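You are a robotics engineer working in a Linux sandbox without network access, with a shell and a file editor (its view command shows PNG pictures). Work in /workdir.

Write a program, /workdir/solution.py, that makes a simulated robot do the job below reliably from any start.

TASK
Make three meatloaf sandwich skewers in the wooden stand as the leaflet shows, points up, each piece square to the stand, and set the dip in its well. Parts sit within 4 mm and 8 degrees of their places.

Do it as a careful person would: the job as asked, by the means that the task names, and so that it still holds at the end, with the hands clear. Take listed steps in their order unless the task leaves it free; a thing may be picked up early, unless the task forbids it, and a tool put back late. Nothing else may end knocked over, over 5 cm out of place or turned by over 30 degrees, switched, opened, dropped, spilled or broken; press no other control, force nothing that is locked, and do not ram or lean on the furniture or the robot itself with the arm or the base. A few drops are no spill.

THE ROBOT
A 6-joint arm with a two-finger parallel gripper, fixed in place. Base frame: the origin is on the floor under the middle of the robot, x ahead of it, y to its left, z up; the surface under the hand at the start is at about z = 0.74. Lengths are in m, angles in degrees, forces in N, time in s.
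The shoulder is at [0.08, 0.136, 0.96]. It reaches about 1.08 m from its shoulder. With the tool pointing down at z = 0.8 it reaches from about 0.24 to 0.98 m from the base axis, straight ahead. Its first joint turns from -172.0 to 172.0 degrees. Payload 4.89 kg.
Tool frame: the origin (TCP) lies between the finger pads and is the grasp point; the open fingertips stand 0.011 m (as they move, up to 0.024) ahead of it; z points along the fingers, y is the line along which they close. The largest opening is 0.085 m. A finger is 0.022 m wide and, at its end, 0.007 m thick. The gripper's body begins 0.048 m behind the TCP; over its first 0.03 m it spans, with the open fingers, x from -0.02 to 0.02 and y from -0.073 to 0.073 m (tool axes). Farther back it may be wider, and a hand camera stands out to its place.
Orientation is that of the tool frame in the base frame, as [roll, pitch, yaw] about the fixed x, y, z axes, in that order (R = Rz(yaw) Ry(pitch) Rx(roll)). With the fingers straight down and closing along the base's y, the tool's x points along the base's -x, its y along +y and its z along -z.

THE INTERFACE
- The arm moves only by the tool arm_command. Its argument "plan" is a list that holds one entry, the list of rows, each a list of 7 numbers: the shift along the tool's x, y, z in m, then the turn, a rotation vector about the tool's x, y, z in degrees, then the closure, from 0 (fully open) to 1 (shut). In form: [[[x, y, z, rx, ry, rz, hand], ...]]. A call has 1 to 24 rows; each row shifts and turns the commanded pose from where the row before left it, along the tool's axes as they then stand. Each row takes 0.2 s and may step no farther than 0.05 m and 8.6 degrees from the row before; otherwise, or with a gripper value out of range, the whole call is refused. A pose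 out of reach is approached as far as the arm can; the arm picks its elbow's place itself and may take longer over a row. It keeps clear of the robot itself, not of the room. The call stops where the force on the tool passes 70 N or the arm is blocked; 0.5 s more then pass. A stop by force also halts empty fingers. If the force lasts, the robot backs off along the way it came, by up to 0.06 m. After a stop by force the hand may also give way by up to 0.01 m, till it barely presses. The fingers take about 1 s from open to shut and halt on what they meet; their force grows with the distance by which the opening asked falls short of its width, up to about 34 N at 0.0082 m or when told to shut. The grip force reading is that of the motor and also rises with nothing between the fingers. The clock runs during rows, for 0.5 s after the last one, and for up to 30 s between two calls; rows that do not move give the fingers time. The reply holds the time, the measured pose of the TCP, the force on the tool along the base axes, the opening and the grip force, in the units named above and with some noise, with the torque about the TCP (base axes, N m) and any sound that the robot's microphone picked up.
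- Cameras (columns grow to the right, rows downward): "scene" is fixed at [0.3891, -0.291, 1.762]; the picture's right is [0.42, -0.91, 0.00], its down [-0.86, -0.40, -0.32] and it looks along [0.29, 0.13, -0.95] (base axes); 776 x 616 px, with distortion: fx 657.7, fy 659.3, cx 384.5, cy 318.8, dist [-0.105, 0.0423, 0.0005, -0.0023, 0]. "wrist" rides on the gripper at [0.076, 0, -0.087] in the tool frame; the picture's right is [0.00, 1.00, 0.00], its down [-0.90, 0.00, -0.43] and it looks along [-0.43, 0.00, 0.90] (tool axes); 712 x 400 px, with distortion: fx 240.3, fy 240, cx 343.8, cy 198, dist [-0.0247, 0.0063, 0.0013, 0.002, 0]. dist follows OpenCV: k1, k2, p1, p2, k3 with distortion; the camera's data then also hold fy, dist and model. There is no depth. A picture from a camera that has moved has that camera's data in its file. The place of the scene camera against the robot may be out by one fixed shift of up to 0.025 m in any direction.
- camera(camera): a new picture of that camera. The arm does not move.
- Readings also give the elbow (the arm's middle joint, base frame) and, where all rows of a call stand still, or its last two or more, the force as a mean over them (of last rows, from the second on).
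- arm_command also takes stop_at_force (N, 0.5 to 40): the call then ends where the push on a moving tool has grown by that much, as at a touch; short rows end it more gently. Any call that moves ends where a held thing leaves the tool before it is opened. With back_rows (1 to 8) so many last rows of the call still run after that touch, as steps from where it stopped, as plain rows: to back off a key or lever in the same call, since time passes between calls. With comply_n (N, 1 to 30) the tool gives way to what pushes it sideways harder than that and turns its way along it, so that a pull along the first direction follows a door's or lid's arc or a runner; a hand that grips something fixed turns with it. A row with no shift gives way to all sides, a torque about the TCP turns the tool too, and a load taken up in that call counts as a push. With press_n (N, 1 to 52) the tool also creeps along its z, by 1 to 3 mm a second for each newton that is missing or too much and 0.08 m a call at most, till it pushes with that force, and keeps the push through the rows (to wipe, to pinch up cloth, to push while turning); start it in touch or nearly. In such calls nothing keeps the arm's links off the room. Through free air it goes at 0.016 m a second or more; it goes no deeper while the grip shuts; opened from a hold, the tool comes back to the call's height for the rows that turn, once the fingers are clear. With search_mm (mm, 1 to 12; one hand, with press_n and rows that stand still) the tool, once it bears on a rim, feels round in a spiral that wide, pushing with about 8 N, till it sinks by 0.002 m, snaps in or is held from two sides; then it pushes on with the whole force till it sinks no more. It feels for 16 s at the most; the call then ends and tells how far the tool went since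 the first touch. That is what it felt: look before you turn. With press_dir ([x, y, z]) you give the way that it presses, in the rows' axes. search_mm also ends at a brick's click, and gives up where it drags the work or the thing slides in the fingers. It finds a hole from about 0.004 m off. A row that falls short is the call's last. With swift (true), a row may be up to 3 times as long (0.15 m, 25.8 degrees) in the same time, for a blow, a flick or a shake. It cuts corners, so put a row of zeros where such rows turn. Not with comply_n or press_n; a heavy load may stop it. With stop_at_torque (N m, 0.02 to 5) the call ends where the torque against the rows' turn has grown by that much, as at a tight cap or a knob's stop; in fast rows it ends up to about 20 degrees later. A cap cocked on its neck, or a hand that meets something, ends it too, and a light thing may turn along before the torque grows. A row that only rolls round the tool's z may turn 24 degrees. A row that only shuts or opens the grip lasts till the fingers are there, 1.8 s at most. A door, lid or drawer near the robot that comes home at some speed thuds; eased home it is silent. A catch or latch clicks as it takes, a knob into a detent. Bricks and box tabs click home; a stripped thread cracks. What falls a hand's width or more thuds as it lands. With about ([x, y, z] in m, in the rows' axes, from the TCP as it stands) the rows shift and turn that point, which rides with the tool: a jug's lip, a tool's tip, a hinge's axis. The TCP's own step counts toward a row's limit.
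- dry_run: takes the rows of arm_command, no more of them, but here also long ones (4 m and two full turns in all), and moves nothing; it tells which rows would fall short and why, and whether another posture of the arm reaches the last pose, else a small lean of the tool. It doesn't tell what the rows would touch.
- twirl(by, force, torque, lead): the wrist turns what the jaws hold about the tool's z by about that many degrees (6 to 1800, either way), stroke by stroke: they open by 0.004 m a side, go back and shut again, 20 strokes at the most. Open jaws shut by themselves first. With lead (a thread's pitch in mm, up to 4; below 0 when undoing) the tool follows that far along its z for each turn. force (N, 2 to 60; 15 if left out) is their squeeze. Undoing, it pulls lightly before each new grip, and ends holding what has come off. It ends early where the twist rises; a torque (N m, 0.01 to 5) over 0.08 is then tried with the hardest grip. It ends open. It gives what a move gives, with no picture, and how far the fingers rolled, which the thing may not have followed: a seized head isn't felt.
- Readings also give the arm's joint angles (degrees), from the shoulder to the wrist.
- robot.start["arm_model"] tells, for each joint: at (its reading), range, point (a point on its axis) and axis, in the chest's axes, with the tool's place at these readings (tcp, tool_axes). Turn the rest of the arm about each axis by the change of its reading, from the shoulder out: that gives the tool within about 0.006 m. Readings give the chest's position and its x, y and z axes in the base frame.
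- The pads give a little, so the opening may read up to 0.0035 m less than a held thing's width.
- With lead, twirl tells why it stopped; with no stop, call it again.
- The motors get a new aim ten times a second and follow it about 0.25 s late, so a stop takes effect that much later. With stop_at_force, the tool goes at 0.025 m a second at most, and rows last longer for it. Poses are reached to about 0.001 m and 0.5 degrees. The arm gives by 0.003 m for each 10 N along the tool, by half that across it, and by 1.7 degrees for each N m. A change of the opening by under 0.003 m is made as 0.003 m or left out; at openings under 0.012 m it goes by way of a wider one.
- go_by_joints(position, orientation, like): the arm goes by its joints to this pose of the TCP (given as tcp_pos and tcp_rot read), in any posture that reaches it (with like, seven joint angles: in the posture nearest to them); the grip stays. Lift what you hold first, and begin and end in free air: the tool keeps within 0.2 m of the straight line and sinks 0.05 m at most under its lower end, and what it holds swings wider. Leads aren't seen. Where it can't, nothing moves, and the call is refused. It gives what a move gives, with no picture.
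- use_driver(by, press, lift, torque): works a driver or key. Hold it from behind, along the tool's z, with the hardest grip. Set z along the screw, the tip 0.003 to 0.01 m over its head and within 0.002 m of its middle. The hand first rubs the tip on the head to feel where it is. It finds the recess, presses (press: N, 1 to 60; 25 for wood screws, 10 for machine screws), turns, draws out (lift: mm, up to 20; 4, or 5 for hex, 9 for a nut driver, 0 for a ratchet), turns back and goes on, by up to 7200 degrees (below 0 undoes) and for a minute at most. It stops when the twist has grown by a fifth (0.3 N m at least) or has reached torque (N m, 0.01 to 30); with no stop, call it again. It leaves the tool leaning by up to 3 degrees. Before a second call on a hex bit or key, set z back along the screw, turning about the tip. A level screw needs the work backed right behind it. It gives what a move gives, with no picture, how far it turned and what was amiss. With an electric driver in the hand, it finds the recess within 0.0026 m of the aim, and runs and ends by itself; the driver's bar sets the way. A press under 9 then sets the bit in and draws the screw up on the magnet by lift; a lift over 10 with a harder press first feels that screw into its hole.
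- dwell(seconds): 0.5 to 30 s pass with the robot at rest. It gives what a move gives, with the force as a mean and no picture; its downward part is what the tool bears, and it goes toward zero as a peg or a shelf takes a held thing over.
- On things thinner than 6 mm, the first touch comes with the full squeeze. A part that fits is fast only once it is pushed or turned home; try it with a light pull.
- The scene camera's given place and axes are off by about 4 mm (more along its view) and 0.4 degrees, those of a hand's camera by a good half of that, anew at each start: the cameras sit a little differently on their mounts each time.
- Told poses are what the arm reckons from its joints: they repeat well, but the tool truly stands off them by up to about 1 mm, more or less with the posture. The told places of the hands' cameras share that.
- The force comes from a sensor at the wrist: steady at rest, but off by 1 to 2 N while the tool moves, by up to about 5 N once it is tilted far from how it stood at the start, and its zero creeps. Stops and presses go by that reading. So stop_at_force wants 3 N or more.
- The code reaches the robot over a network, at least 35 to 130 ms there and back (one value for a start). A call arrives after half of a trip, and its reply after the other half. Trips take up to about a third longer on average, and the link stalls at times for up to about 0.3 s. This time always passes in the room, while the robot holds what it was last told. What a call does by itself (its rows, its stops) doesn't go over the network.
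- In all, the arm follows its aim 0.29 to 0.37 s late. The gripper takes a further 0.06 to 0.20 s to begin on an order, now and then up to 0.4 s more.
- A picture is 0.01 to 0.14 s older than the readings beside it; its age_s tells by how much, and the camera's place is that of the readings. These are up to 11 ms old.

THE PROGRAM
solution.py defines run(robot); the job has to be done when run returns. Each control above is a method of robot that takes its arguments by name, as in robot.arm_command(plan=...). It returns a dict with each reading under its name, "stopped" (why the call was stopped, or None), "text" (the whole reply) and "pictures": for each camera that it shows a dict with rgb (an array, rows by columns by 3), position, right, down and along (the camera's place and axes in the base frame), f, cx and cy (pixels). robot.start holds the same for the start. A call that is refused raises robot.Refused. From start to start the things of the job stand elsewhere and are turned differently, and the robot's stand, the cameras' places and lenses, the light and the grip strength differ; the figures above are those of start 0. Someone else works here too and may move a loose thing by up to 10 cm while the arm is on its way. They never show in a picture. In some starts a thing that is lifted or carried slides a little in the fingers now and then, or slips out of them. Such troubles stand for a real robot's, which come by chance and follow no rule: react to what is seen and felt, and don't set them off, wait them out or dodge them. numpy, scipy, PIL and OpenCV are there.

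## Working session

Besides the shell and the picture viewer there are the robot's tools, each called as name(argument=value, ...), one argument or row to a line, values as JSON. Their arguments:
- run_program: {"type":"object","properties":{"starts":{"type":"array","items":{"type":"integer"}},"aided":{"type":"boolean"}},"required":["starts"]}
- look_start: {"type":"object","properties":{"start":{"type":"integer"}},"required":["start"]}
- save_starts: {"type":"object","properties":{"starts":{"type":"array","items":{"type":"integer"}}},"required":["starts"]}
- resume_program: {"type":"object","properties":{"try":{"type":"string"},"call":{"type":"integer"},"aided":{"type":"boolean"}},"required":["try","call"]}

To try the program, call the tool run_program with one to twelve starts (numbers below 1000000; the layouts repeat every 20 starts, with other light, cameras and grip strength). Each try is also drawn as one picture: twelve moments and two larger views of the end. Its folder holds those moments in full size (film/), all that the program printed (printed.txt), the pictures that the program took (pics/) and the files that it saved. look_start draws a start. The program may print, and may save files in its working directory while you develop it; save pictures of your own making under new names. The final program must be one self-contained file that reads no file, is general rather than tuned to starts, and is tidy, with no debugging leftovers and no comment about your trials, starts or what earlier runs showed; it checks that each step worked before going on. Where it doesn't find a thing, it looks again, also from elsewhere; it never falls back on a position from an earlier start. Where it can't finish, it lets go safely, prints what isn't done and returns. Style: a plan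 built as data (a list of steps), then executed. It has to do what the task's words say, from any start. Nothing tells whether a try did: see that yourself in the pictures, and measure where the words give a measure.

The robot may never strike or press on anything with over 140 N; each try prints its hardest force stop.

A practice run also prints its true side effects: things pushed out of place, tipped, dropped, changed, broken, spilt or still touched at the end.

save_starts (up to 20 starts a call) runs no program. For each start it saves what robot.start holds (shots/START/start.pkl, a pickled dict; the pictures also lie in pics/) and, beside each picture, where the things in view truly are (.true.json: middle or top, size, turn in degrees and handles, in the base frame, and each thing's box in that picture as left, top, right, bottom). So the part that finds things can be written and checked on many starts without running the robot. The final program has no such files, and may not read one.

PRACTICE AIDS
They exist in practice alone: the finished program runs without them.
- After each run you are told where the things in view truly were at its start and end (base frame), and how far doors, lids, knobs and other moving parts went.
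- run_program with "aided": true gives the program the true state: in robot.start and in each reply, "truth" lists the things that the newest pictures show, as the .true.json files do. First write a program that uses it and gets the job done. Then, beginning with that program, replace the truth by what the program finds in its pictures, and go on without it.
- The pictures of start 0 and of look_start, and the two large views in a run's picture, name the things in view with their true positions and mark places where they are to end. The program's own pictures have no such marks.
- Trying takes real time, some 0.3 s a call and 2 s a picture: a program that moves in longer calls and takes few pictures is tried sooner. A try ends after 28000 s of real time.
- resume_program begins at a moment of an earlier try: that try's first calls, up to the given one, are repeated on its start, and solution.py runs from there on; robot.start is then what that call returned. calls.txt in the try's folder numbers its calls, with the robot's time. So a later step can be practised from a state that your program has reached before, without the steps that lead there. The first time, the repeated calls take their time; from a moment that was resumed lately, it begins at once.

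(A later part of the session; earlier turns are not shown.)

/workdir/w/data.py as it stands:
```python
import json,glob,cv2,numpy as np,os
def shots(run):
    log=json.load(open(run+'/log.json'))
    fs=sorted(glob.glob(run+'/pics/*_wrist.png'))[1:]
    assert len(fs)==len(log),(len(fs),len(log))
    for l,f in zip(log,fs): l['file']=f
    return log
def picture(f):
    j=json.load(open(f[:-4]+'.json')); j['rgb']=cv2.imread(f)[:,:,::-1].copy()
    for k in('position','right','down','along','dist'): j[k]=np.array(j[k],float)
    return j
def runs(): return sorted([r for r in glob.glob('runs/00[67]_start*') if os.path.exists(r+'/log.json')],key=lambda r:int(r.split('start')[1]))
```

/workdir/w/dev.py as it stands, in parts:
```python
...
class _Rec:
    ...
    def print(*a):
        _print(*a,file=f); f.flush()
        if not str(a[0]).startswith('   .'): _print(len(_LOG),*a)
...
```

run_program(
  starts=[100,101,102,103,104,105,106,107,108,109],
)

```text
start 100: the program ran to its end; ended at 880 s after 681 calls; force stops 0; side effects: none; picture: runs/027_start100/film.png
truly, at the start (base frame, m): dip pot middle [0.753, -0.241, 0.771], turned 58.0 degrees; toast square middle [0.554, -0.021, 0.759], turned 154.0 degrees; toast square middle [0.564, 0.123, 0.759], turned 98.0 degrees; steel skewer middle [0.76, -0.032, 0.804], turned -90.0 degrees; meatloaf square middle [0.567, -0.383, 0.76], turned 43.0 degrees; tomato slice middle [0.501, -0.298, 0.757], turned -113.0 degrees; toast square middle [0.778, 0.036, 0.759], turned -39.0 degrees; toast square middle [0.68, 0.237, 0.759], turned -94.0 degrees; steel skewer middle [0.76, -0.077, 0.804], turned -90.0 degrees; meatloaf square middle [0.564, -0.106, 0.76], turned 68.0 degrees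; cheese square middle [0.778, -0.449, 0.757], turned -13.0 degrees; toast square middle [0.648, 0.132, 0.759], turned 4.0 degrees; toast square middle [0.775, 0.201, 0.759], turned -30.0 degrees; steel skewer middle [0.76, -0.122, 0.804], turned -90.0 degrees; meatloaf square middle [0.668, -0.494, 0.748], turned 48.0 degrees; cucumber slice middle [0.707, -0.318, 0.757], turned -122.0 degrees
truly, at the end (base frame, m): dip pot middle [0.66, -0.213, 0.775], turned 134.0 degrees; toast square middle [0.66, 0.008, 0.823], turned 90.0 degrees; toast square middle [0.66, -0.137, 0.783], turned -179.0 degrees; steel skewer middle [0.66, 0.007, 0.808], turned -91.0 degrees; meatloaf square middle [0.661, -0.065, 0.798], turned 90.0 degrees; tomato slice middle [0.66, 0.007, 0.811], turned 161.0 degrees; toast square middle [0.66, -0.137, 0.823], turned -90.0 degrees; toast square middle [0.66, 0.008, 0.783], turned -180.0 degrees; steel skewer middle [0.66, -0.065, 0.808], turned -89.0 degrees; meatloaf square middle [0.66, 0.008, 0.798], turned 0.0 degrees; cheese square middle [0.66, -0.065, 0.811], turned -90.0 degrees; toast square middle [0.661, -0.065, 0.783], turned 90.0 degrees; toast square middle [0.66, -0.065, 0.823], turned -90.0 degrees; steel skewer middle [0.659, -0.137, 0.808], turned -90.0 degrees; meatloaf square middle [0.66, -0.136, 0.798], turned 0.0 degrees; cucumber slice middle [0.66, -0.137, 0.811], turned 158.0 degrees
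The three skewers and the dip are in the stand.

start 101: the program ran to its end; ended at 910 s after 710 calls; force stops 0; side effects: none; picture: runs/027_start101/film.png
truly, at the start (base frame, m): dip pot middle [0.527, -0.193, 0.771], turned 61.0 degrees; toast square middle [0.761, 0.02, 0.759], turned 96.0 degrees; toast square middle [0.552, 0.237, 0.759], turned 91.0 degrees; steel skewer middle [0.76, -0.031, 0.804], turned -90.0 degrees; meatloaf square middle [0.496, -0.352, 0.76], turned 91.0 degrees; tomato slice middle [0.683, -0.413, 0.757], turned 7.0 degrees; toast square middle [0.549, 0.036, 0.759], turned -150.0 degrees; toast square middle [0.639, 0.256, 0.756], turned 152.0 degrees; steel skewer middle [0.76, -0.076, 0.804], turned -90.0 degrees; meatloaf square middle [0.79, -0.487, 0.748], turned -8.0 degrees; cheese square middle [0.598, -0.503, 0.745], turned -85.0 degrees; toast square middle [0.807, 0.159, 0.757], turned 132.0 degrees; toast square middle [0.728, 0.221, 0.759], turned 155.0 degrees; steel skewer middle [0.76, -0.121, 0.804], turned -90.0 degrees; meatloaf square middle [0.784, -0.378, 0.76], turned 145.0 degrees; cucumber slice middle [0.51, -0.459, 0.755], turned -114.0 degrees
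truly, at the end (base frame, m): dip pot middle [0.66, -0.213, 0.775], turned 135.0 degrees; toast square middle [0.66, -0.136, 0.823], turned 90.0 degrees; toast square middle [0.66, 0.008, 0.783], turned 0.0 degrees; steel skewer middle [0.66, 0.008, 0.808], turned -90.0 degrees; meatloaf square middle [0.66, 0.007, 0.798], turned -180.0 degrees; tomato slice middle [0.661, 0.008, 0.811], turned -81.0 degrees; toast square middle [0.66, -0.136, 0.783], turned -91.0 degrees; toast square middle [0.661, 0.008, 0.823], turned 90.0 degrees; steel skewer middle [0.66, -0.064, 0.808], turned -90.0 degrees; meatloaf square middle [0.66, -0.137, 0.798], turned 0.0 degrees; cheese square middle [0.66, -0.065, 0.811], turned 0.0 degrees; toast square middle [0.661, -0.065, 0.823], turned -180.0 degrees; toast square middle [0.66, -0.065, 0.783], turned 90.0 degrees; steel skewer middle [0.66, -0.136, 0.808], turned -90.0 degrees; meatloaf square middle [0.66, -0.065, 0.798], turned 90.0 degrees; cucumber slice middle [0.66, -0.137, 0.811], turned -86.0 degrees
The three skewers and the dip are in the stand.

start 102: the program ran to its end; ended at 873 s after 697 calls; force stops 0; side effects: none; picture: runs/027_start102/film.png
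truly, at the start (base frame, m): dip pot middle [0.546, -0.591, 0.759], turned 45.0 degrees; toast square middle [0.557, 0.005, 0.759], turned 98.0 degrees; toast square middle [0.503, -0.121, 0.759], turned -21.0 degrees; steel skewer middle [0.71, -0.131, 0.804], turned -90.0 degrees; meatloaf square middle [0.515, -0.319, 0.76], turned 112.0 degrees; tomato slice middle [0.641, -0.655, 0.745], turned -159.0 degrees; toast square middle [0.67, 0.026, 0.759], turned 107.0 degrees; toast square middle [0.582, 0.071, 0.759], turned 100.0 degrees; steel skewer middle [0.71, -0.176, 0.804], turned -90.0 degrees; meatloaf square middle [0.588, -0.448, 0.76], turned 26.0 degrees; cheese square middle [0.744, -0.513, 0.757], turned -84.0 degrees; toast square middle [0.492, 0.087, 0.759], turned 6.0 degrees; toast square middle [0.636, 0.148, 0.758], turned -112.0 degrees; steel skewer middle [0.71, -0.221, 0.804], turned -90.0 degrees; meatloaf square middle [0.446, -0.515, 0.76], turned -56.0 degrees; cucumber slice middle [0.534, -0.522, 0.757], turned -175.0 degrees
truly, at the end (base frame, m): dip pot middle [0.609, -0.313, 0.775], turned 120.0 degrees; toast square middle [0.61, -0.237, 0.823], turned 90.0 degrees; toast square middle [0.611, -0.237, 0.783], turned -90.0 degrees; steel skewer middle [0.609, -0.093, 0.808], turned -90.0 degrees; meatloaf square middle [0.611, -0.094, 0.798], turned -180.0 degrees; tomato slice middle [0.61, -0.093, 0.811], turned 116.0 degrees; toast square middle [0.61, -0.166, 0.783], turned -180.0 degrees; toast square middle [0.609, -0.165, 0.823], turned 90.0 degrees; steel skewer middle [0.61, -0.165, 0.808], turned -90.0 degrees; meatloaf square middle [0.611, -0.166, 0.798], turned 90.0 degrees; cheese square middle [0.61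, -0.165, 0.811], turned 0.0 degrees; toast square middle [0.611, -0.093, 0.783], turned 90.0 degrees; toast square middle [0.61, -0.092, 0.823], turned -90.0 degrees; steel skewer middle [0.61, -0.237, 0.808], turned -90.0 degrees; meatloaf square middle [0.61, -0.236, 0.798], turned -1.0 degrees; cucumber slice middle [0.61, -0.237, 0.811], turned 141.0 degrees
The three skewers and the dip are in the stand.

start 103: the program ran to its end; ended at 937 s after 751 calls; force stops 0; side effects: none; picture: runs/027_start103/film.png
truly, at the start (base frame, m): dip pot middle [0.462, -0.287, 0.771], turned -169.0 degrees; toast square middle [0.511, -0.01, 0.759], turned 78.0 degrees; toast square middle [0.501, 0.199, 0.758], turned 33.0 degrees; steel skewer middle [0.71, -0.081, 0.804], turned -90.0 degrees; meatloaf square middle [0.454, -0.376, 0.76], turned 43.0 degrees; tomato slice middle [0.527, -0.406, 0.757], turned -75.0 degrees; toast square middle [0.695, -0.005, 0.759], turned 165.0 degrees; toast square middle [0.597, 0.114, 0.759], turned -127.0 degrees; steel skewer middle [0.71, -0.126, 0.804], turned -90.0 degrees; meatloaf square middle [0.722, -0.498, 0.76], turned -44.0 degrees; cheese square middle [0.499, -0.52, 0.753], turned -141.0 degrees; toast square middle [0.715, 0.194, 0.759], turned 164.0 degrees; toast square middle [0.76, 0.103, 0.756], turned -83.0 degrees; steel skewer middle [0.71, -0.171, 0.804], turned -90.0 degrees; meatloaf square middle [0.498, -0.183, 0.76], turned 27.0 degrees; cucumber slice middle [0.59, -0.564, 0.745], turned -140.0 degrees
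truly, at the end (base frame, m): dip pot middle [0.611, -0.263, 0.775], turned -87.0 degrees; toast square middle [0.61, -0.114, 0.783], turned -1.0 degrees; toast square middle [0.611, -0.115, 0.823], turned 90.0 degrees; steel skewer middle [0.611, -0.042, 0.808], turned -90.0 degrees; meatloaf square middle [0.611, -0.115, 0.798], turned 90.0 degrees; tomato slice middle [0.611, -0.042, 0.811], turned 3.0 degrees; toast square middle [0.61, -0.186, 0.783], turned 90.0 degrees; toast square middle [0.61, -0.186, 0.823], turned -180.0 degrees; steel skewer middle [0.61, -0.115, 0.808], turned -90.0 degrees; meatloaf square middle [0.609, -0.187, 0.798], turned -90.0 degrees; cheese square middle [0.61, -0.115, 0.811], turned -90.0 degrees; toast square middle [0.61, -0.043, 0.823], turned 90.0 degrees; toast square middle [0.61, -0.042, 0.783], turned 0.0 degrees; steel skewer middle [0.61, -0.187, 0.808], turned -90.0 degrees; meatloaf square middle [0.61, -0.043, 0.798], turned 90.0 degrees; cucumber slice middle [0.61, -0.188, 0.811], turned -55.0 degrees
thread tomato on skewer 1 as layer 3: the tomato is not where it was
thread toast on skewer 2 as layer 4: the toast slipped out of the fingers
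The three skewers and the dip are in the stand.

start 104: the program ran to its end; ended at 915 s after 674 calls; force stops 0; side effects: none; picture: runs/027_start104/film.png
truly, at the start (base frame, m): dip pot middle [0.465, -0.169, 0.771], turned -136.0 degrees; toast square middle [0.467, 0.184, 0.759], turned 10.0 degrees; toast square middle [0.436, 0.265, 0.759], turned 63.0 degrees; steel skewer middle [0.66, 0.018, 0.804], turned -90.0 degrees; meatloaf square middle [0.426, -0.094, 0.76], turned 67.0 degrees; tomato slice middle [0.576, -0.413, 0.754], turned 71.0 degrees; toast square middle [0.598, 0.138, 0.759], turned 68.0 degrees; toast square middle [0.55, 0.288, 0.759], turned -167.0 degrees; steel skewer middle [0.66, -0.027, 0.804], turned -90.0 degrees; meatloaf square middle [0.449, -0.392, 0.76], turned 178.0 degrees; cheese square middle [0.675, -0.398, 0.757], turned -41.0 degrees; toast square middle [0.458, 0.083, 0.759], turned -36.0 degrees; toast square middle [0.673, 0.176, 0.759], turned 57.0 degrees; steel skewer middle [0.66, -0.072, 0.804], turned -90.0 degrees; meatloaf square middle [0.678, -0.216, 0.76], turned 90.0 degrees; cucumber slice middle [0.474, -0.26, 0.757], turned -135.0 degrees
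truly, at the end (base frame, m): dip pot middle [0.56, -0.163, 0.775], turned -61.0 degrees; toast square middle [0.56, 0.057, 0.783], turned 90.0 degrees; toast square middle [0.56, -0.087, 0.783], turned 1.0 degrees; steel skewer middle [0.56, 0.057, 0.808], turned -90.0 degrees; meatloaf square middle [0.56, -0.087, 0.798], turned 0.0 degrees; tomato slice middle [0.56, 0.058, 0.811], turned 92.0 degrees; toast square middle [0.56, -0.087, 0.823], turned 90.0 degrees; toast square middle [0.56, -0.015, 0.783], turned -91.0 degrees; steel skewer middle [0.56, -0.015, 0.808], turned -91.0 degrees; meatloaf square middle [0.56, -0.014, 0.798], turned 90.0 degrees; cheese square middle [0.559, -0.015, 0.811], turned -90.0 degrees; toast square middle [0.56, -0.015, 0.823], turned -90.0 degrees; toast square middle [0.559, 0.057, 0.823], turned 0.0 degrees; steel skewer middle [0.56, -0.087, 0.808], turned -90.0 degrees; meatloaf square middle [0.559, 0.057, 0.798], turned 0.0 degrees; cucumber slice middle [0.56, -0.086, 0.811], turned 144.0 degrees
The three skewers and the dip are in the stand.

start 105: the program ran to its end; ended at 897 s after 696 calls; force stops 0; side effects: none; picture: runs/027_start105/film.png
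truly, at the start (base frame, m): dip pot middle [0.476, -0.105, 0.771], turned 97.0 degrees; toast square middle [0.508, 0.305, 0.756], turned -18.0 degrees; toast square middle [0.576, 0.288, 0.759], turned 178.0 degrees; steel skewer middle [0.71, 0.018, 0.804], turned -90.0 degrees; meatloaf square middle [0.461, -0.213, 0.76], turned 110.0 degrees; tomato slice middle [0.482, -0.29, 0.757], turned 118.0 degrees; toast square middle [0.602, 0.208, 0.759], turned -97.0 degrees; toast square middle [0.715, 0.07, 0.759], turned 20.0 degrees; steel skewer middle [0.71, -0.027, 0.804], turned -90.0 degrees; meatloaf square middle [0.588, -0.285, 0.76], turned -170.0 degrees; cheese square middle [0.486, -0.395, 0.757], turned -137.0 degrees; toast square middle [0.702, 0.167, 0.759], turned -162.0 degrees; toast square middle [0.652, 0.284, 0.759], turned 159.0 degrees; steel skewer middle [0.71, -0.072, 0.804], turned -90.0 degrees; meatloaf square middle [0.704, -0.227, 0.76], turned -72.0 degrees; cucumber slice middle [0.489, -0.477, 0.745], turned -130.0 degrees
truly, at the end (base frame, m): dip pot middle [0.609, -0.164, 0.775], turned 12.0 degrees; toast square middle [0.61, 0.057, 0.823], turned -90.0 degrees; toast square middle [0.61, 0.057, 0.783], turned 90.0 degrees; steel skewer middle [0.61, 0.057, 0.808], turned -90.0 degrees; meatloaf square middle [0.609, -0.088, 0.798], turned 180.0 degrees; tomato slice middle [0.61, 0.057, 0.811], turned -163.0 degrees; toast square middle [0.609, -0.014, 0.783], turned 180.0 degrees; toast square middle [0.61, -0.087, 0.823], turned 0.0 degrees; steel skewer middle [0.61, -0.015, 0.808], turned -90.0 degrees; meatloaf square middle [0.61, 0.058, 0.798], turned -90.0 degrees; cheese square middle [0.61, -0.016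, 0.811], turned -90.0 degrees; toast square middle [0.61, -0.088, 0.783], turned -91.0 degrees; toast square middle [0.61, -0.014, 0.823], turned 90.0 degrees; steel skewer middle [0.61, -0.087, 0.808], turned -86.0 degrees; meatloaf square middle [0.611, -0.015, 0.798], turned 0.0 degrees; cucumber slice middle [0.61, -0.088, 0.811], turned -46.0 degrees
thread toast on skewer 3 as layer 1: the toast is not where it was
The three skewers and the dip are in the stand.

start 106: the program ran to its end; ended at 1032 s after 761 calls; force stops 0; side effects: none; picture: runs/027_start106/film.png
truly, at the start (base frame, m): dip pot middle [0.556, -0.277, 0.771], turned -56.0 degrees; toast square middle [0.548, -0.037, 0.759], turned 7.0 degrees; toast square middle [0.557, 0.095, 0.759], turned -88.0 degrees; steel skewer middle [0.76, -0.131, 0.804], turned -90.0 degrees; meatloaf square middle [0.796, -0.583, 0.754], turned -139.0 degrees; tomato slice middle [0.709, -0.44, 0.757], turned -31.0 degrees; toast square middle [0.812, 0.077, 0.756], turned 125.0 degrees; toast square middle [0.765, -0.071, 0.759], turned -174.0 degrees; steel skewer middle [0.76, -0.176, 0.804], turned -90.0 degrees; meatloaf square middle [0.609, -0.603, 0.748], turned 146.0 degrees; cheese square middle [0.699, -0.607, 0.745], turned -14.0 degrees; toast square middle [0.74, 0.152, 0.757], turned 98.0 degrees; toast square middle [0.655, 0.083, 0.759], turned -80.0 degrees; steel skewer middle [0.76, -0.221, 0.804], turned -90.0 degrees; meatloaf square middle [0.764, -0.339, 0.76], turned -127.0 degrees; cucumber slice middle [0.537, -0.527, 0.757], turned 170.0 degrees
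truly, at the end (base frame, m): dip pot middle [0.66, -0.312, 0.775], turned 26.0 degrees; toast square middle [0.66, -0.165, 0.783], turned 89.0 degrees; toast square middle [0.661, -0.092, 0.783], turned 0.0 degrees; steel skewer middle [0.661, -0.094, 0.808], turned -90.0 degrees; meatloaf square middle [0.661, -0.237, 0.798], turned -90.0 degrees; tomato slice middle [0.66, -0.094, 0.811], turned -115.0 degrees; toast square middle [0.662, -0.093, 0.823], turned 180.0 degrees; toast square middle [0.659, -0.236, 0.823], turned 180.0 degrees; steel skewer middle [0.66, -0.165, 0.808], turned -90.0 degrees; meatloaf square middle [0.659, -0.094, 0.798], turned 90.0 degrees; cheese square middle [0.66, -0.165, 0.811], turned -90.0 degrees; toast square middle [0.66, -0.164, 0.823], turned 90.0 degrees; toast square middle [0.661, -0.237, 0.783], turned 0.0 degrees; steel skewer middle [0.66, -0.237, 0.808], turned -90.0 degrees; meatloaf square middle [0.66, -0.165, 0.798], turned 180.0 degrees; cucumber slice middle [0.66, -0.237, 0.811], turned 93.0 degrees
thread toast on skewer 3 as layer 1: the toast slipped out of the fingers
The three skewers and the dip are in the stand.

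start 107: the program ran to its end; ended at 1923 s after 1185 calls; force stops 0; side effects: none; picture: runs/027_start107/film.png
truly, at the start (base frame, m): dip pot middle [0.595, -0.354, 0.771], turned -91.0 degrees; toast square middle [0.601, 0.069, 0.759], turned 66.0 degrees; toast square middle [0.618, 0.256, 0.759], turned 75.0 degrees; steel skewer middle [0.81, 0.019, 0.804], turned -90.0 degrees; meatloaf square middle [0.826, -0.156, 0.76], turned 48.0 degrees; tomato slice middle [0.618, -0.165, 0.757], turned 91.0 degrees; toast square middle [0.633, 0.143, 0.759], turned -16.0 degrees; toast square middle [0.841, 0.286, 0.759], turned 69.0 degrees; steel skewer middle [0.81, -0.026, 0.804], turned -90.0 degrees; meatloaf square middle [0.586, -0.099, 0.76], turned -15.0 degrees; cheese square middle [0.674, -0.267, 0.757], turned -19.0 degrees; toast square middle [0.761, 0.203, 0.759], turned -164.0 degrees; toast square middle [0.821, 0.098, 0.759], turned -165.0 degrees; steel skewer middle [0.81, -0.071, 0.804], turned -90.0 degrees; meatloaf square middle [0.823, -0.314, 0.76], turned -15.0 degrees; cucumber slice middle [0.725, -0.455, 0.745], turned 94.0 degrees
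truly, at the end (base frame, m): dip pot middle [0.595, -0.354, 0.771], turned -91.0 degrees; toast square middle [0.601, 0.069, 0.759], turned 66.0 degrees; toast square middle [0.711, -0.016, 0.783], turned -2.0 degrees; steel skewer middle [0.709, 0.059, 0.808], turned -93.0 degrees; meatloaf square middle [0.71, -0.086, 0.798], turned 1.0 degrees; tomato slice middle [0.715, 0.026, 0.798], turned -163.0 degrees; toast square middle [0.71, 0.058, 0.783], turned -90.0 degrees; toast square middle [0.841, 0.286, 0.759], turned 69.0 degrees; steel skewer middle [0.71, -0.015, 0.808], turned -92.0 degrees; meatloaf square middle [0.709, 0.058, 0.798], turned -90.0 degrees; cheese square middle [0.674, -0.267, 0.757], turned -19.0 degrees; toast square middle [0.71, -0.087, 0.783], turned -90.0 degrees; toast square middle [0.821, 0.098, 0.759], turned -165.0 degrees; steel skewer middle [0.71, -0.087, 0.808], turned -90.0 degrees; meatloaf square middle [0.711, -0.015, 0.798], turned -92.0 degrees; cucumber slice middle [0.725, -0.455, 0.745], turned 94.0 degrees
thread toast on skewer 2 as layer 1: the toast slipped out of the fingers
thread tomato on skewer 1 as layer 3: the tomato slipped out of the fingers
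thread tomato on skewer 1 as layer 3: no tomato is to be seen
thread tomato on skewer 1 as layer 3: no tomato is to be seen
thread tomato on skewer 1 as layer 3: the tomato is not where it was
thread tomato on skewer 1 as layer 3: no tomato is to be seen
thread tomato on skewer 1 as layer 3: no tomato is to be seen
Not done: thread tomato on skewer 1 as layer 3; thread cheese on skewer 2 as layer 3; thread cucumber on skewer 3 as layer 3; thread toast on skewer 1 as layer 4; thread toast on skewer 2 as layer 4; thread toast on skewer 3 as layer 4; set the dip in its well; take the hand away

start 108: the program ran to its end; ended at 959 s after 770 calls; force stops 0; side effects: none; picture: runs/027_start108/film.png
truly, at the start (base frame, m): dip pot middle [0.522, -0.228, 0.771], turned -84.0 degrees; toast square middle [0.764, 0.112, 0.755], turned -25.0 degrees; toast square middle [0.507, 0.095, 0.759], turned -88.0 degrees; steel skewer middle [0.71, -0.131, 0.804], turned -90.0 degrees; meatloaf square middle [0.593, -0.434, 0.76], turned -17.0 degrees; tomato slice middle [0.708, -0.428, 0.757], turned -146.0 degrees; toast square middle [0.505, -0.037, 0.759], turned 94.0 degrees; toast square middle [0.6, 0.062, 0.759], turned 26.0 degrees; steel skewer middle [0.71, -0.176, 0.804], turned -90.0 degrees; meatloaf square middle [0.474, -0.296, 0.76], turned 64.0 degrees; cheese square middle [0.701, -0.651, 0.745], turned 153.0 degrees; toast square middle [0.652, -0.012, 0.759], turned 177.0 degrees; toast square middle [0.689, -0.086, 0.759], turned 87.0 degrees; steel skewer middle [0.71, -0.221, 0.804], turned -90.0 degrees; meatloaf square middle [0.532, -0.573, 0.755], turned -30.0 degrees; cucumber slice middle [0.704, -0.51, 0.757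], turned -91.0 degrees
truly, at the end (base frame, m): dip pot middle [0.522, -0.228, 0.771], turned -84.0 degrees; toast square middle [0.61, -0.237, 0.783], turned -90.0 degrees; toast square middle [0.61, -0.093, 0.783], turned 0.0 degrees; toast square middle [0.612, -0.165, 0.783], turned 179.0 degrees; toast square middle [0.611, -0.093, 0.823], turned 90.0 degrees; steel skewer middle [0.611, -0.165, 0.808], turned -96.0 degrees; meatloaf square middle [0.61, -0.164, 0.798], turned 0.0 degrees; cheese square middle [0.61, -0.166, 0.811], turned 91.0 degrees; toast square middle [0.61, -0.165, 0.823], turned -180.0 degrees; toast square middle [0.689, -0.086, 0.759], turned 87.0 degrees; steel skewer middle [0.61, -0.237, 0.808], turned -85.0 degrees; meatloaf square middle [0.61, -0.235, 0.798], turned -90.0 degrees; cucumber slice middle [0.609, -0.237, 0.811], turned -165.0 degrees; skewer stand middle [0.61, -0.205, 0.764], turned -90.0 degrees; skewer leaflet middle [0.888, -0.226, 0.873], turned -92.0 degrees; blue board middle [0.595, -0.205, 0.756], turned -90.0 degrees
thread meatloaf on skewer 1 as layer 2: the meatloaf is not where it was
thread meatloaf on skewer 1 as layer 2: the meatloaf slipped out of the fingers
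thread toast on skewer 3 as layer 4: the toast is not where it was
thread toast on skewer 3 as layer 4: the toast is not where it was
thread toast on skewer 3 as layer 4: the toast is not where it was
thread toast on skewer 3 as layer 4: the toast is not where it was
thread toast on skewer 3 as layer 4: the toast is not where it was
thread toast on skewer 3 as layer 4: the toast is not where it was
Not done: thread toast on skewer 3 as layer 4; set the dip in its well; take the hand away

start 109: the program ran to its end; ended at 874 s after 679 calls; force stops 0; side effects: none; picture: runs/027_start109/film.png
truly, at the start (base frame, m): dip pot middle [0.56, -0.111, 0.771], turned -20.0 degrees; toast square middle [0.548, 0.05, 0.759], turned -161.0 degrees; toast square middle [0.767, 0.082, 0.759], turned -166.0 degrees; steel skewer middle [0.76, -0.031, 0.804], turned -90.0 degrees; meatloaf square middle [0.577, -0.323, 0.76], turned 25.0 degrees; tomato slice middle [0.575, -0.533, 0.745], turned -11.0 degrees; toast square middle [0.645, 0.113, 0.759], turned -94.0 degrees; toast square middle [0.57, -0.023, 0.759], turned 162.0 degrees; steel skewer middle [0.76, -0.076, 0.804], turned -90.0 degrees; meatloaf square middle [0.755, -0.195, 0.76], turned 66.0 degrees; cheese square middle [0.756, -0.52, 0.745], turned -140.0 degrees; toast square middle [0.661, 0.199, 0.759], turned -178.0 degrees; toast square middle [0.795, 0.176, 0.759], turned -50.0 degrees; steel skewer middle [0.76, -0.121, 0.804], turned -90.0 degrees; meatloaf square middle [0.671, -0.298, 0.76], turned 72.0 degrees; cucumber slice middle [0.501, -0.406, 0.757], turned 1.0 degrees
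truly, at the end (base frame, m): dip pot middle [0.659, -0.213, 0.775], turned 55.0 degrees; toast square middle [0.66, -0.064, 0.823], turned -90.0 degrees; toast square middle [0.66, -0.136, 0.783], turned -91.0 degrees; steel skewer middle [0.66, 0.007, 0.808], turned -90.0 degrees; meatloaf square middle [0.66, 0.007, 0.798], turned 90.0 degrees; tomato slice middle [0.66, 0.007, 0.811], turned -96.0 degrees; toast square middle [0.66, -0.065, 0.783], turned -179.0 degrees; toast square middle [0.661, 0.007, 0.823], turned 90.0 degrees; steel skewer middle [0.66, -0.065, 0.808], turned -89.0 degrees; meatloaf square middle [0.66, -0.066, 0.798], turned 90.0 degrees; cheese square middle [0.659, -0.065, 0.811], turned -90.0 degrees; toast square middle [0.661, 0.007, 0.783], turned -90.0 degrees; toast square middle [0.66, -0.137, 0.823], turned 0.0 degrees; steel skewer middle [0.66, -0.137, 0.808], turned -90.0 degrees; meatloaf square middle [0.659, -0.138, 0.798], turned 90.0 degrees; cucumber slice middle [0.661, -0.137, 0.811], turned -80.0 degrees
The three skewers and the dip are in the stand.
```

View /workdir/runs/027_start107/film.png

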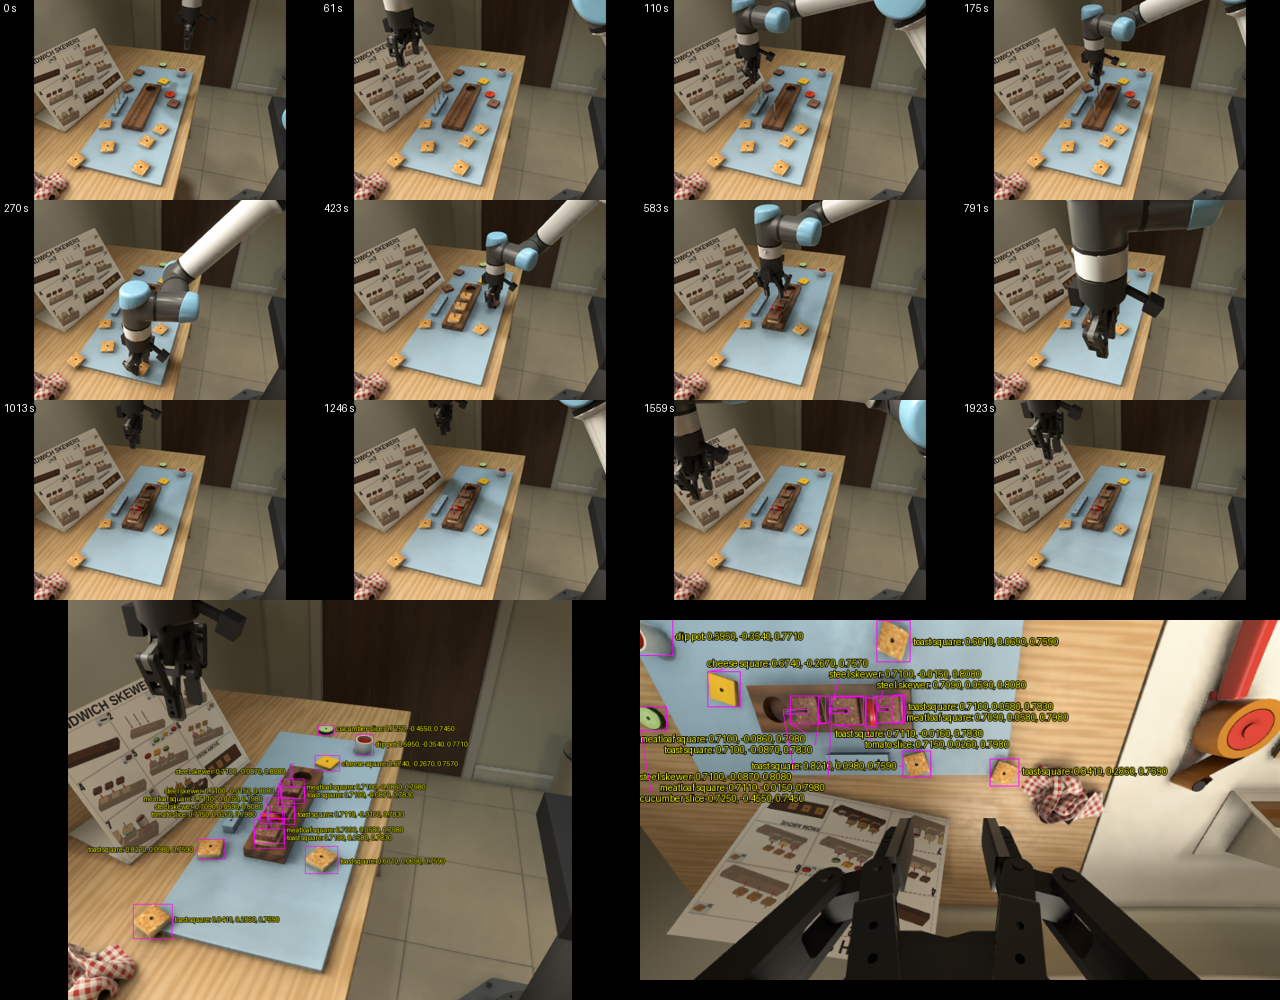

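```bash
cd /workdir; ls runs/027_start108 runs/027_start107; ls runs/027_start108/pics | wc -l; ls runs/027_start108/pics | tail -6; tail -5 runs/027_start108/calls.txt | cut -c1-200; cat w/replay.py; cat w/show.py
```

```text
runs/027_start107:
calls.txt
film
film.png
pics
printed.txt
solution.py

runs/027_start108:
calls.txt
film
film.png
pics
printed.txt
solution.py
550
818_wrist.json
818_wrist.png
820_wrist.json
820_wrist.png
824_wrist.json
824_wrist.png
766 953.4 s arm_command
767 955.1 s arm_command
768 956.6 s arm_command
769 956.7 s camera
770 959.0 s arm_command
import pickle,glob,json,cv2,numpy as np
from data import picture
class Replay:
    class Refused(Exception): pass
    def __init__(s,run):
        d=pickle.load(open(run+'/log.pkl','rb')); s.start=d['start']; s.log=d['log']; s.i=0; s.extra=d['extra']
        fs=sorted(glob.glob(run+'/pics/*_wrist.png'),key=lambda f:int(f.split('/')[-1].split('_')[0]))
        cams=[i for i,l in enumerate(s.log) if l[0]=='camera' and l[1]['camera']=='wrist']
        s.file=dict(zip(cams,fs[len(fs)-len(cams):]))
    def reply(s,i):
        r=dict(s.log[i][2])
        if i in s.file: r['pictures']={'wrist':picture(s.file[i])}
        return r
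    def reading(s,i):
        return next((s.log[j][2] for j in range(i,-1,-1) if 'tcp_pos' in s.log[j][2]),s.start)
    def view(s,i,sol,mount=np.zeros(6)):
        h=sol.Hand(s); h.reading=s.reading(i); h.mount=mount; s.i=i; return h.look()
    def camera(s,**k):
        while s.log[s.i][0]!='camera': s.i+=1
        s.i+=1; return s.reply(s.i-1)
    def arm_command(s,**k):
        assert s.log[s.i][0]=='arm_command',(s.i,s.log[s.i][0])
        s.i+=1; return s.reply(s.i-1)
import sys,pickle,numpy as np
r=sys.argv[1]; a,b=int(sys.argv[2]),int(sys.argv[3]); name=sys.argv[4] if len(sys.argv)>4 else None
sys.path.insert(0,'w')
from replay import Replay
R=Replay(r)
for i in range(a,min(b+1,len(R.log))):
    n,k,v=R.log[i]
    if n=='arm_command': print(i,len(k['plan'][0]),'rows ask %.1f'%((1-k['plan'][0][-1][6])*85),{x:y for x,y in k.items() if x!='plan'},v['clock'],v['tcp_pos'],v['force'],v['width'],v['finger_force'],(v['stopped'] or '')[:70],{x:v[x] for x in v if 'sound' in x and v[x]})
    else: print(i,n,R.file.get(i,'').split('/')[-1],[(t['name'][:6],t['centre'],t['size'],t['yaw'],t.get('tilt')) for t in v.get('truth',[]) if name and name in t['name']])
```

```bash
cd /workdir && python3 - <<'EOF'
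import glob,cv2,numpy as np
fs=sorted(glob.glob('runs/027_start108/pics/*_wrist.png'),key=lambda f:int(f.split('/')[-1].split('_')[0]))
print([f.split('/')[-1][:3] for f in fs[-40:]])
ims=[cv2.resize(cv2.imread(f),None,fx=.6,fy=.6,interpolation=cv2.INTER_AREA) for f in fs[-12:]]
cv2.imwrite('w/a.png',np.vstack([np.hstack(ims[k:k+3]) for k in range(0,12,3)]))
EOF
tail -45 runs/027_start108/calls.txt | awk '{printf "%s:%s:%s ", $1,$2,substr($4,1,1)}'
```

```text
['719', '723', '731', '733', '735', '737', '739', '741', '743', '747', '750', '752', '754', '756', '758', '762', '765', '767', '769', '772', '774', '778', '781', '783', '785', '787', '789', '793', '796', '798', '800', '802', '804', '808', '811', '813', '816', '818', '820', '824']
726:908.9:a 727:909.0:c 728:910.5:a 729:910.6:c 730:911.9:a 731:912.0:c 732:915.1:a 733:915.2:c 734:917.1:a 735:917.2:c 736:919.6:a 737:921.1:a 738:922.6:a 739:922.6:c 740:924.2:a 741:925.7:a 742:925.8:c 743:927.2:a 744:927.2:c 745:928.6:a 746:928.7:c 747:931.5:a 748:931.6:c 749:933.3:a 750:933.4:c 751:936.1:a 752:937.6:a 753:939.1:a 754:939.2:c 755:940.8:a 756:942.2:a 757:942.4:c 758:943.9:a 759:944.0:c 760:945.3:a 761:945.4:c 762:948.2:a 763:948.3:c 764:950.2:a 765:950.3:c 766:953.4:a 767:955.1:a 768:956.6:a 769:956.7:c 770:959.0:a 
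```

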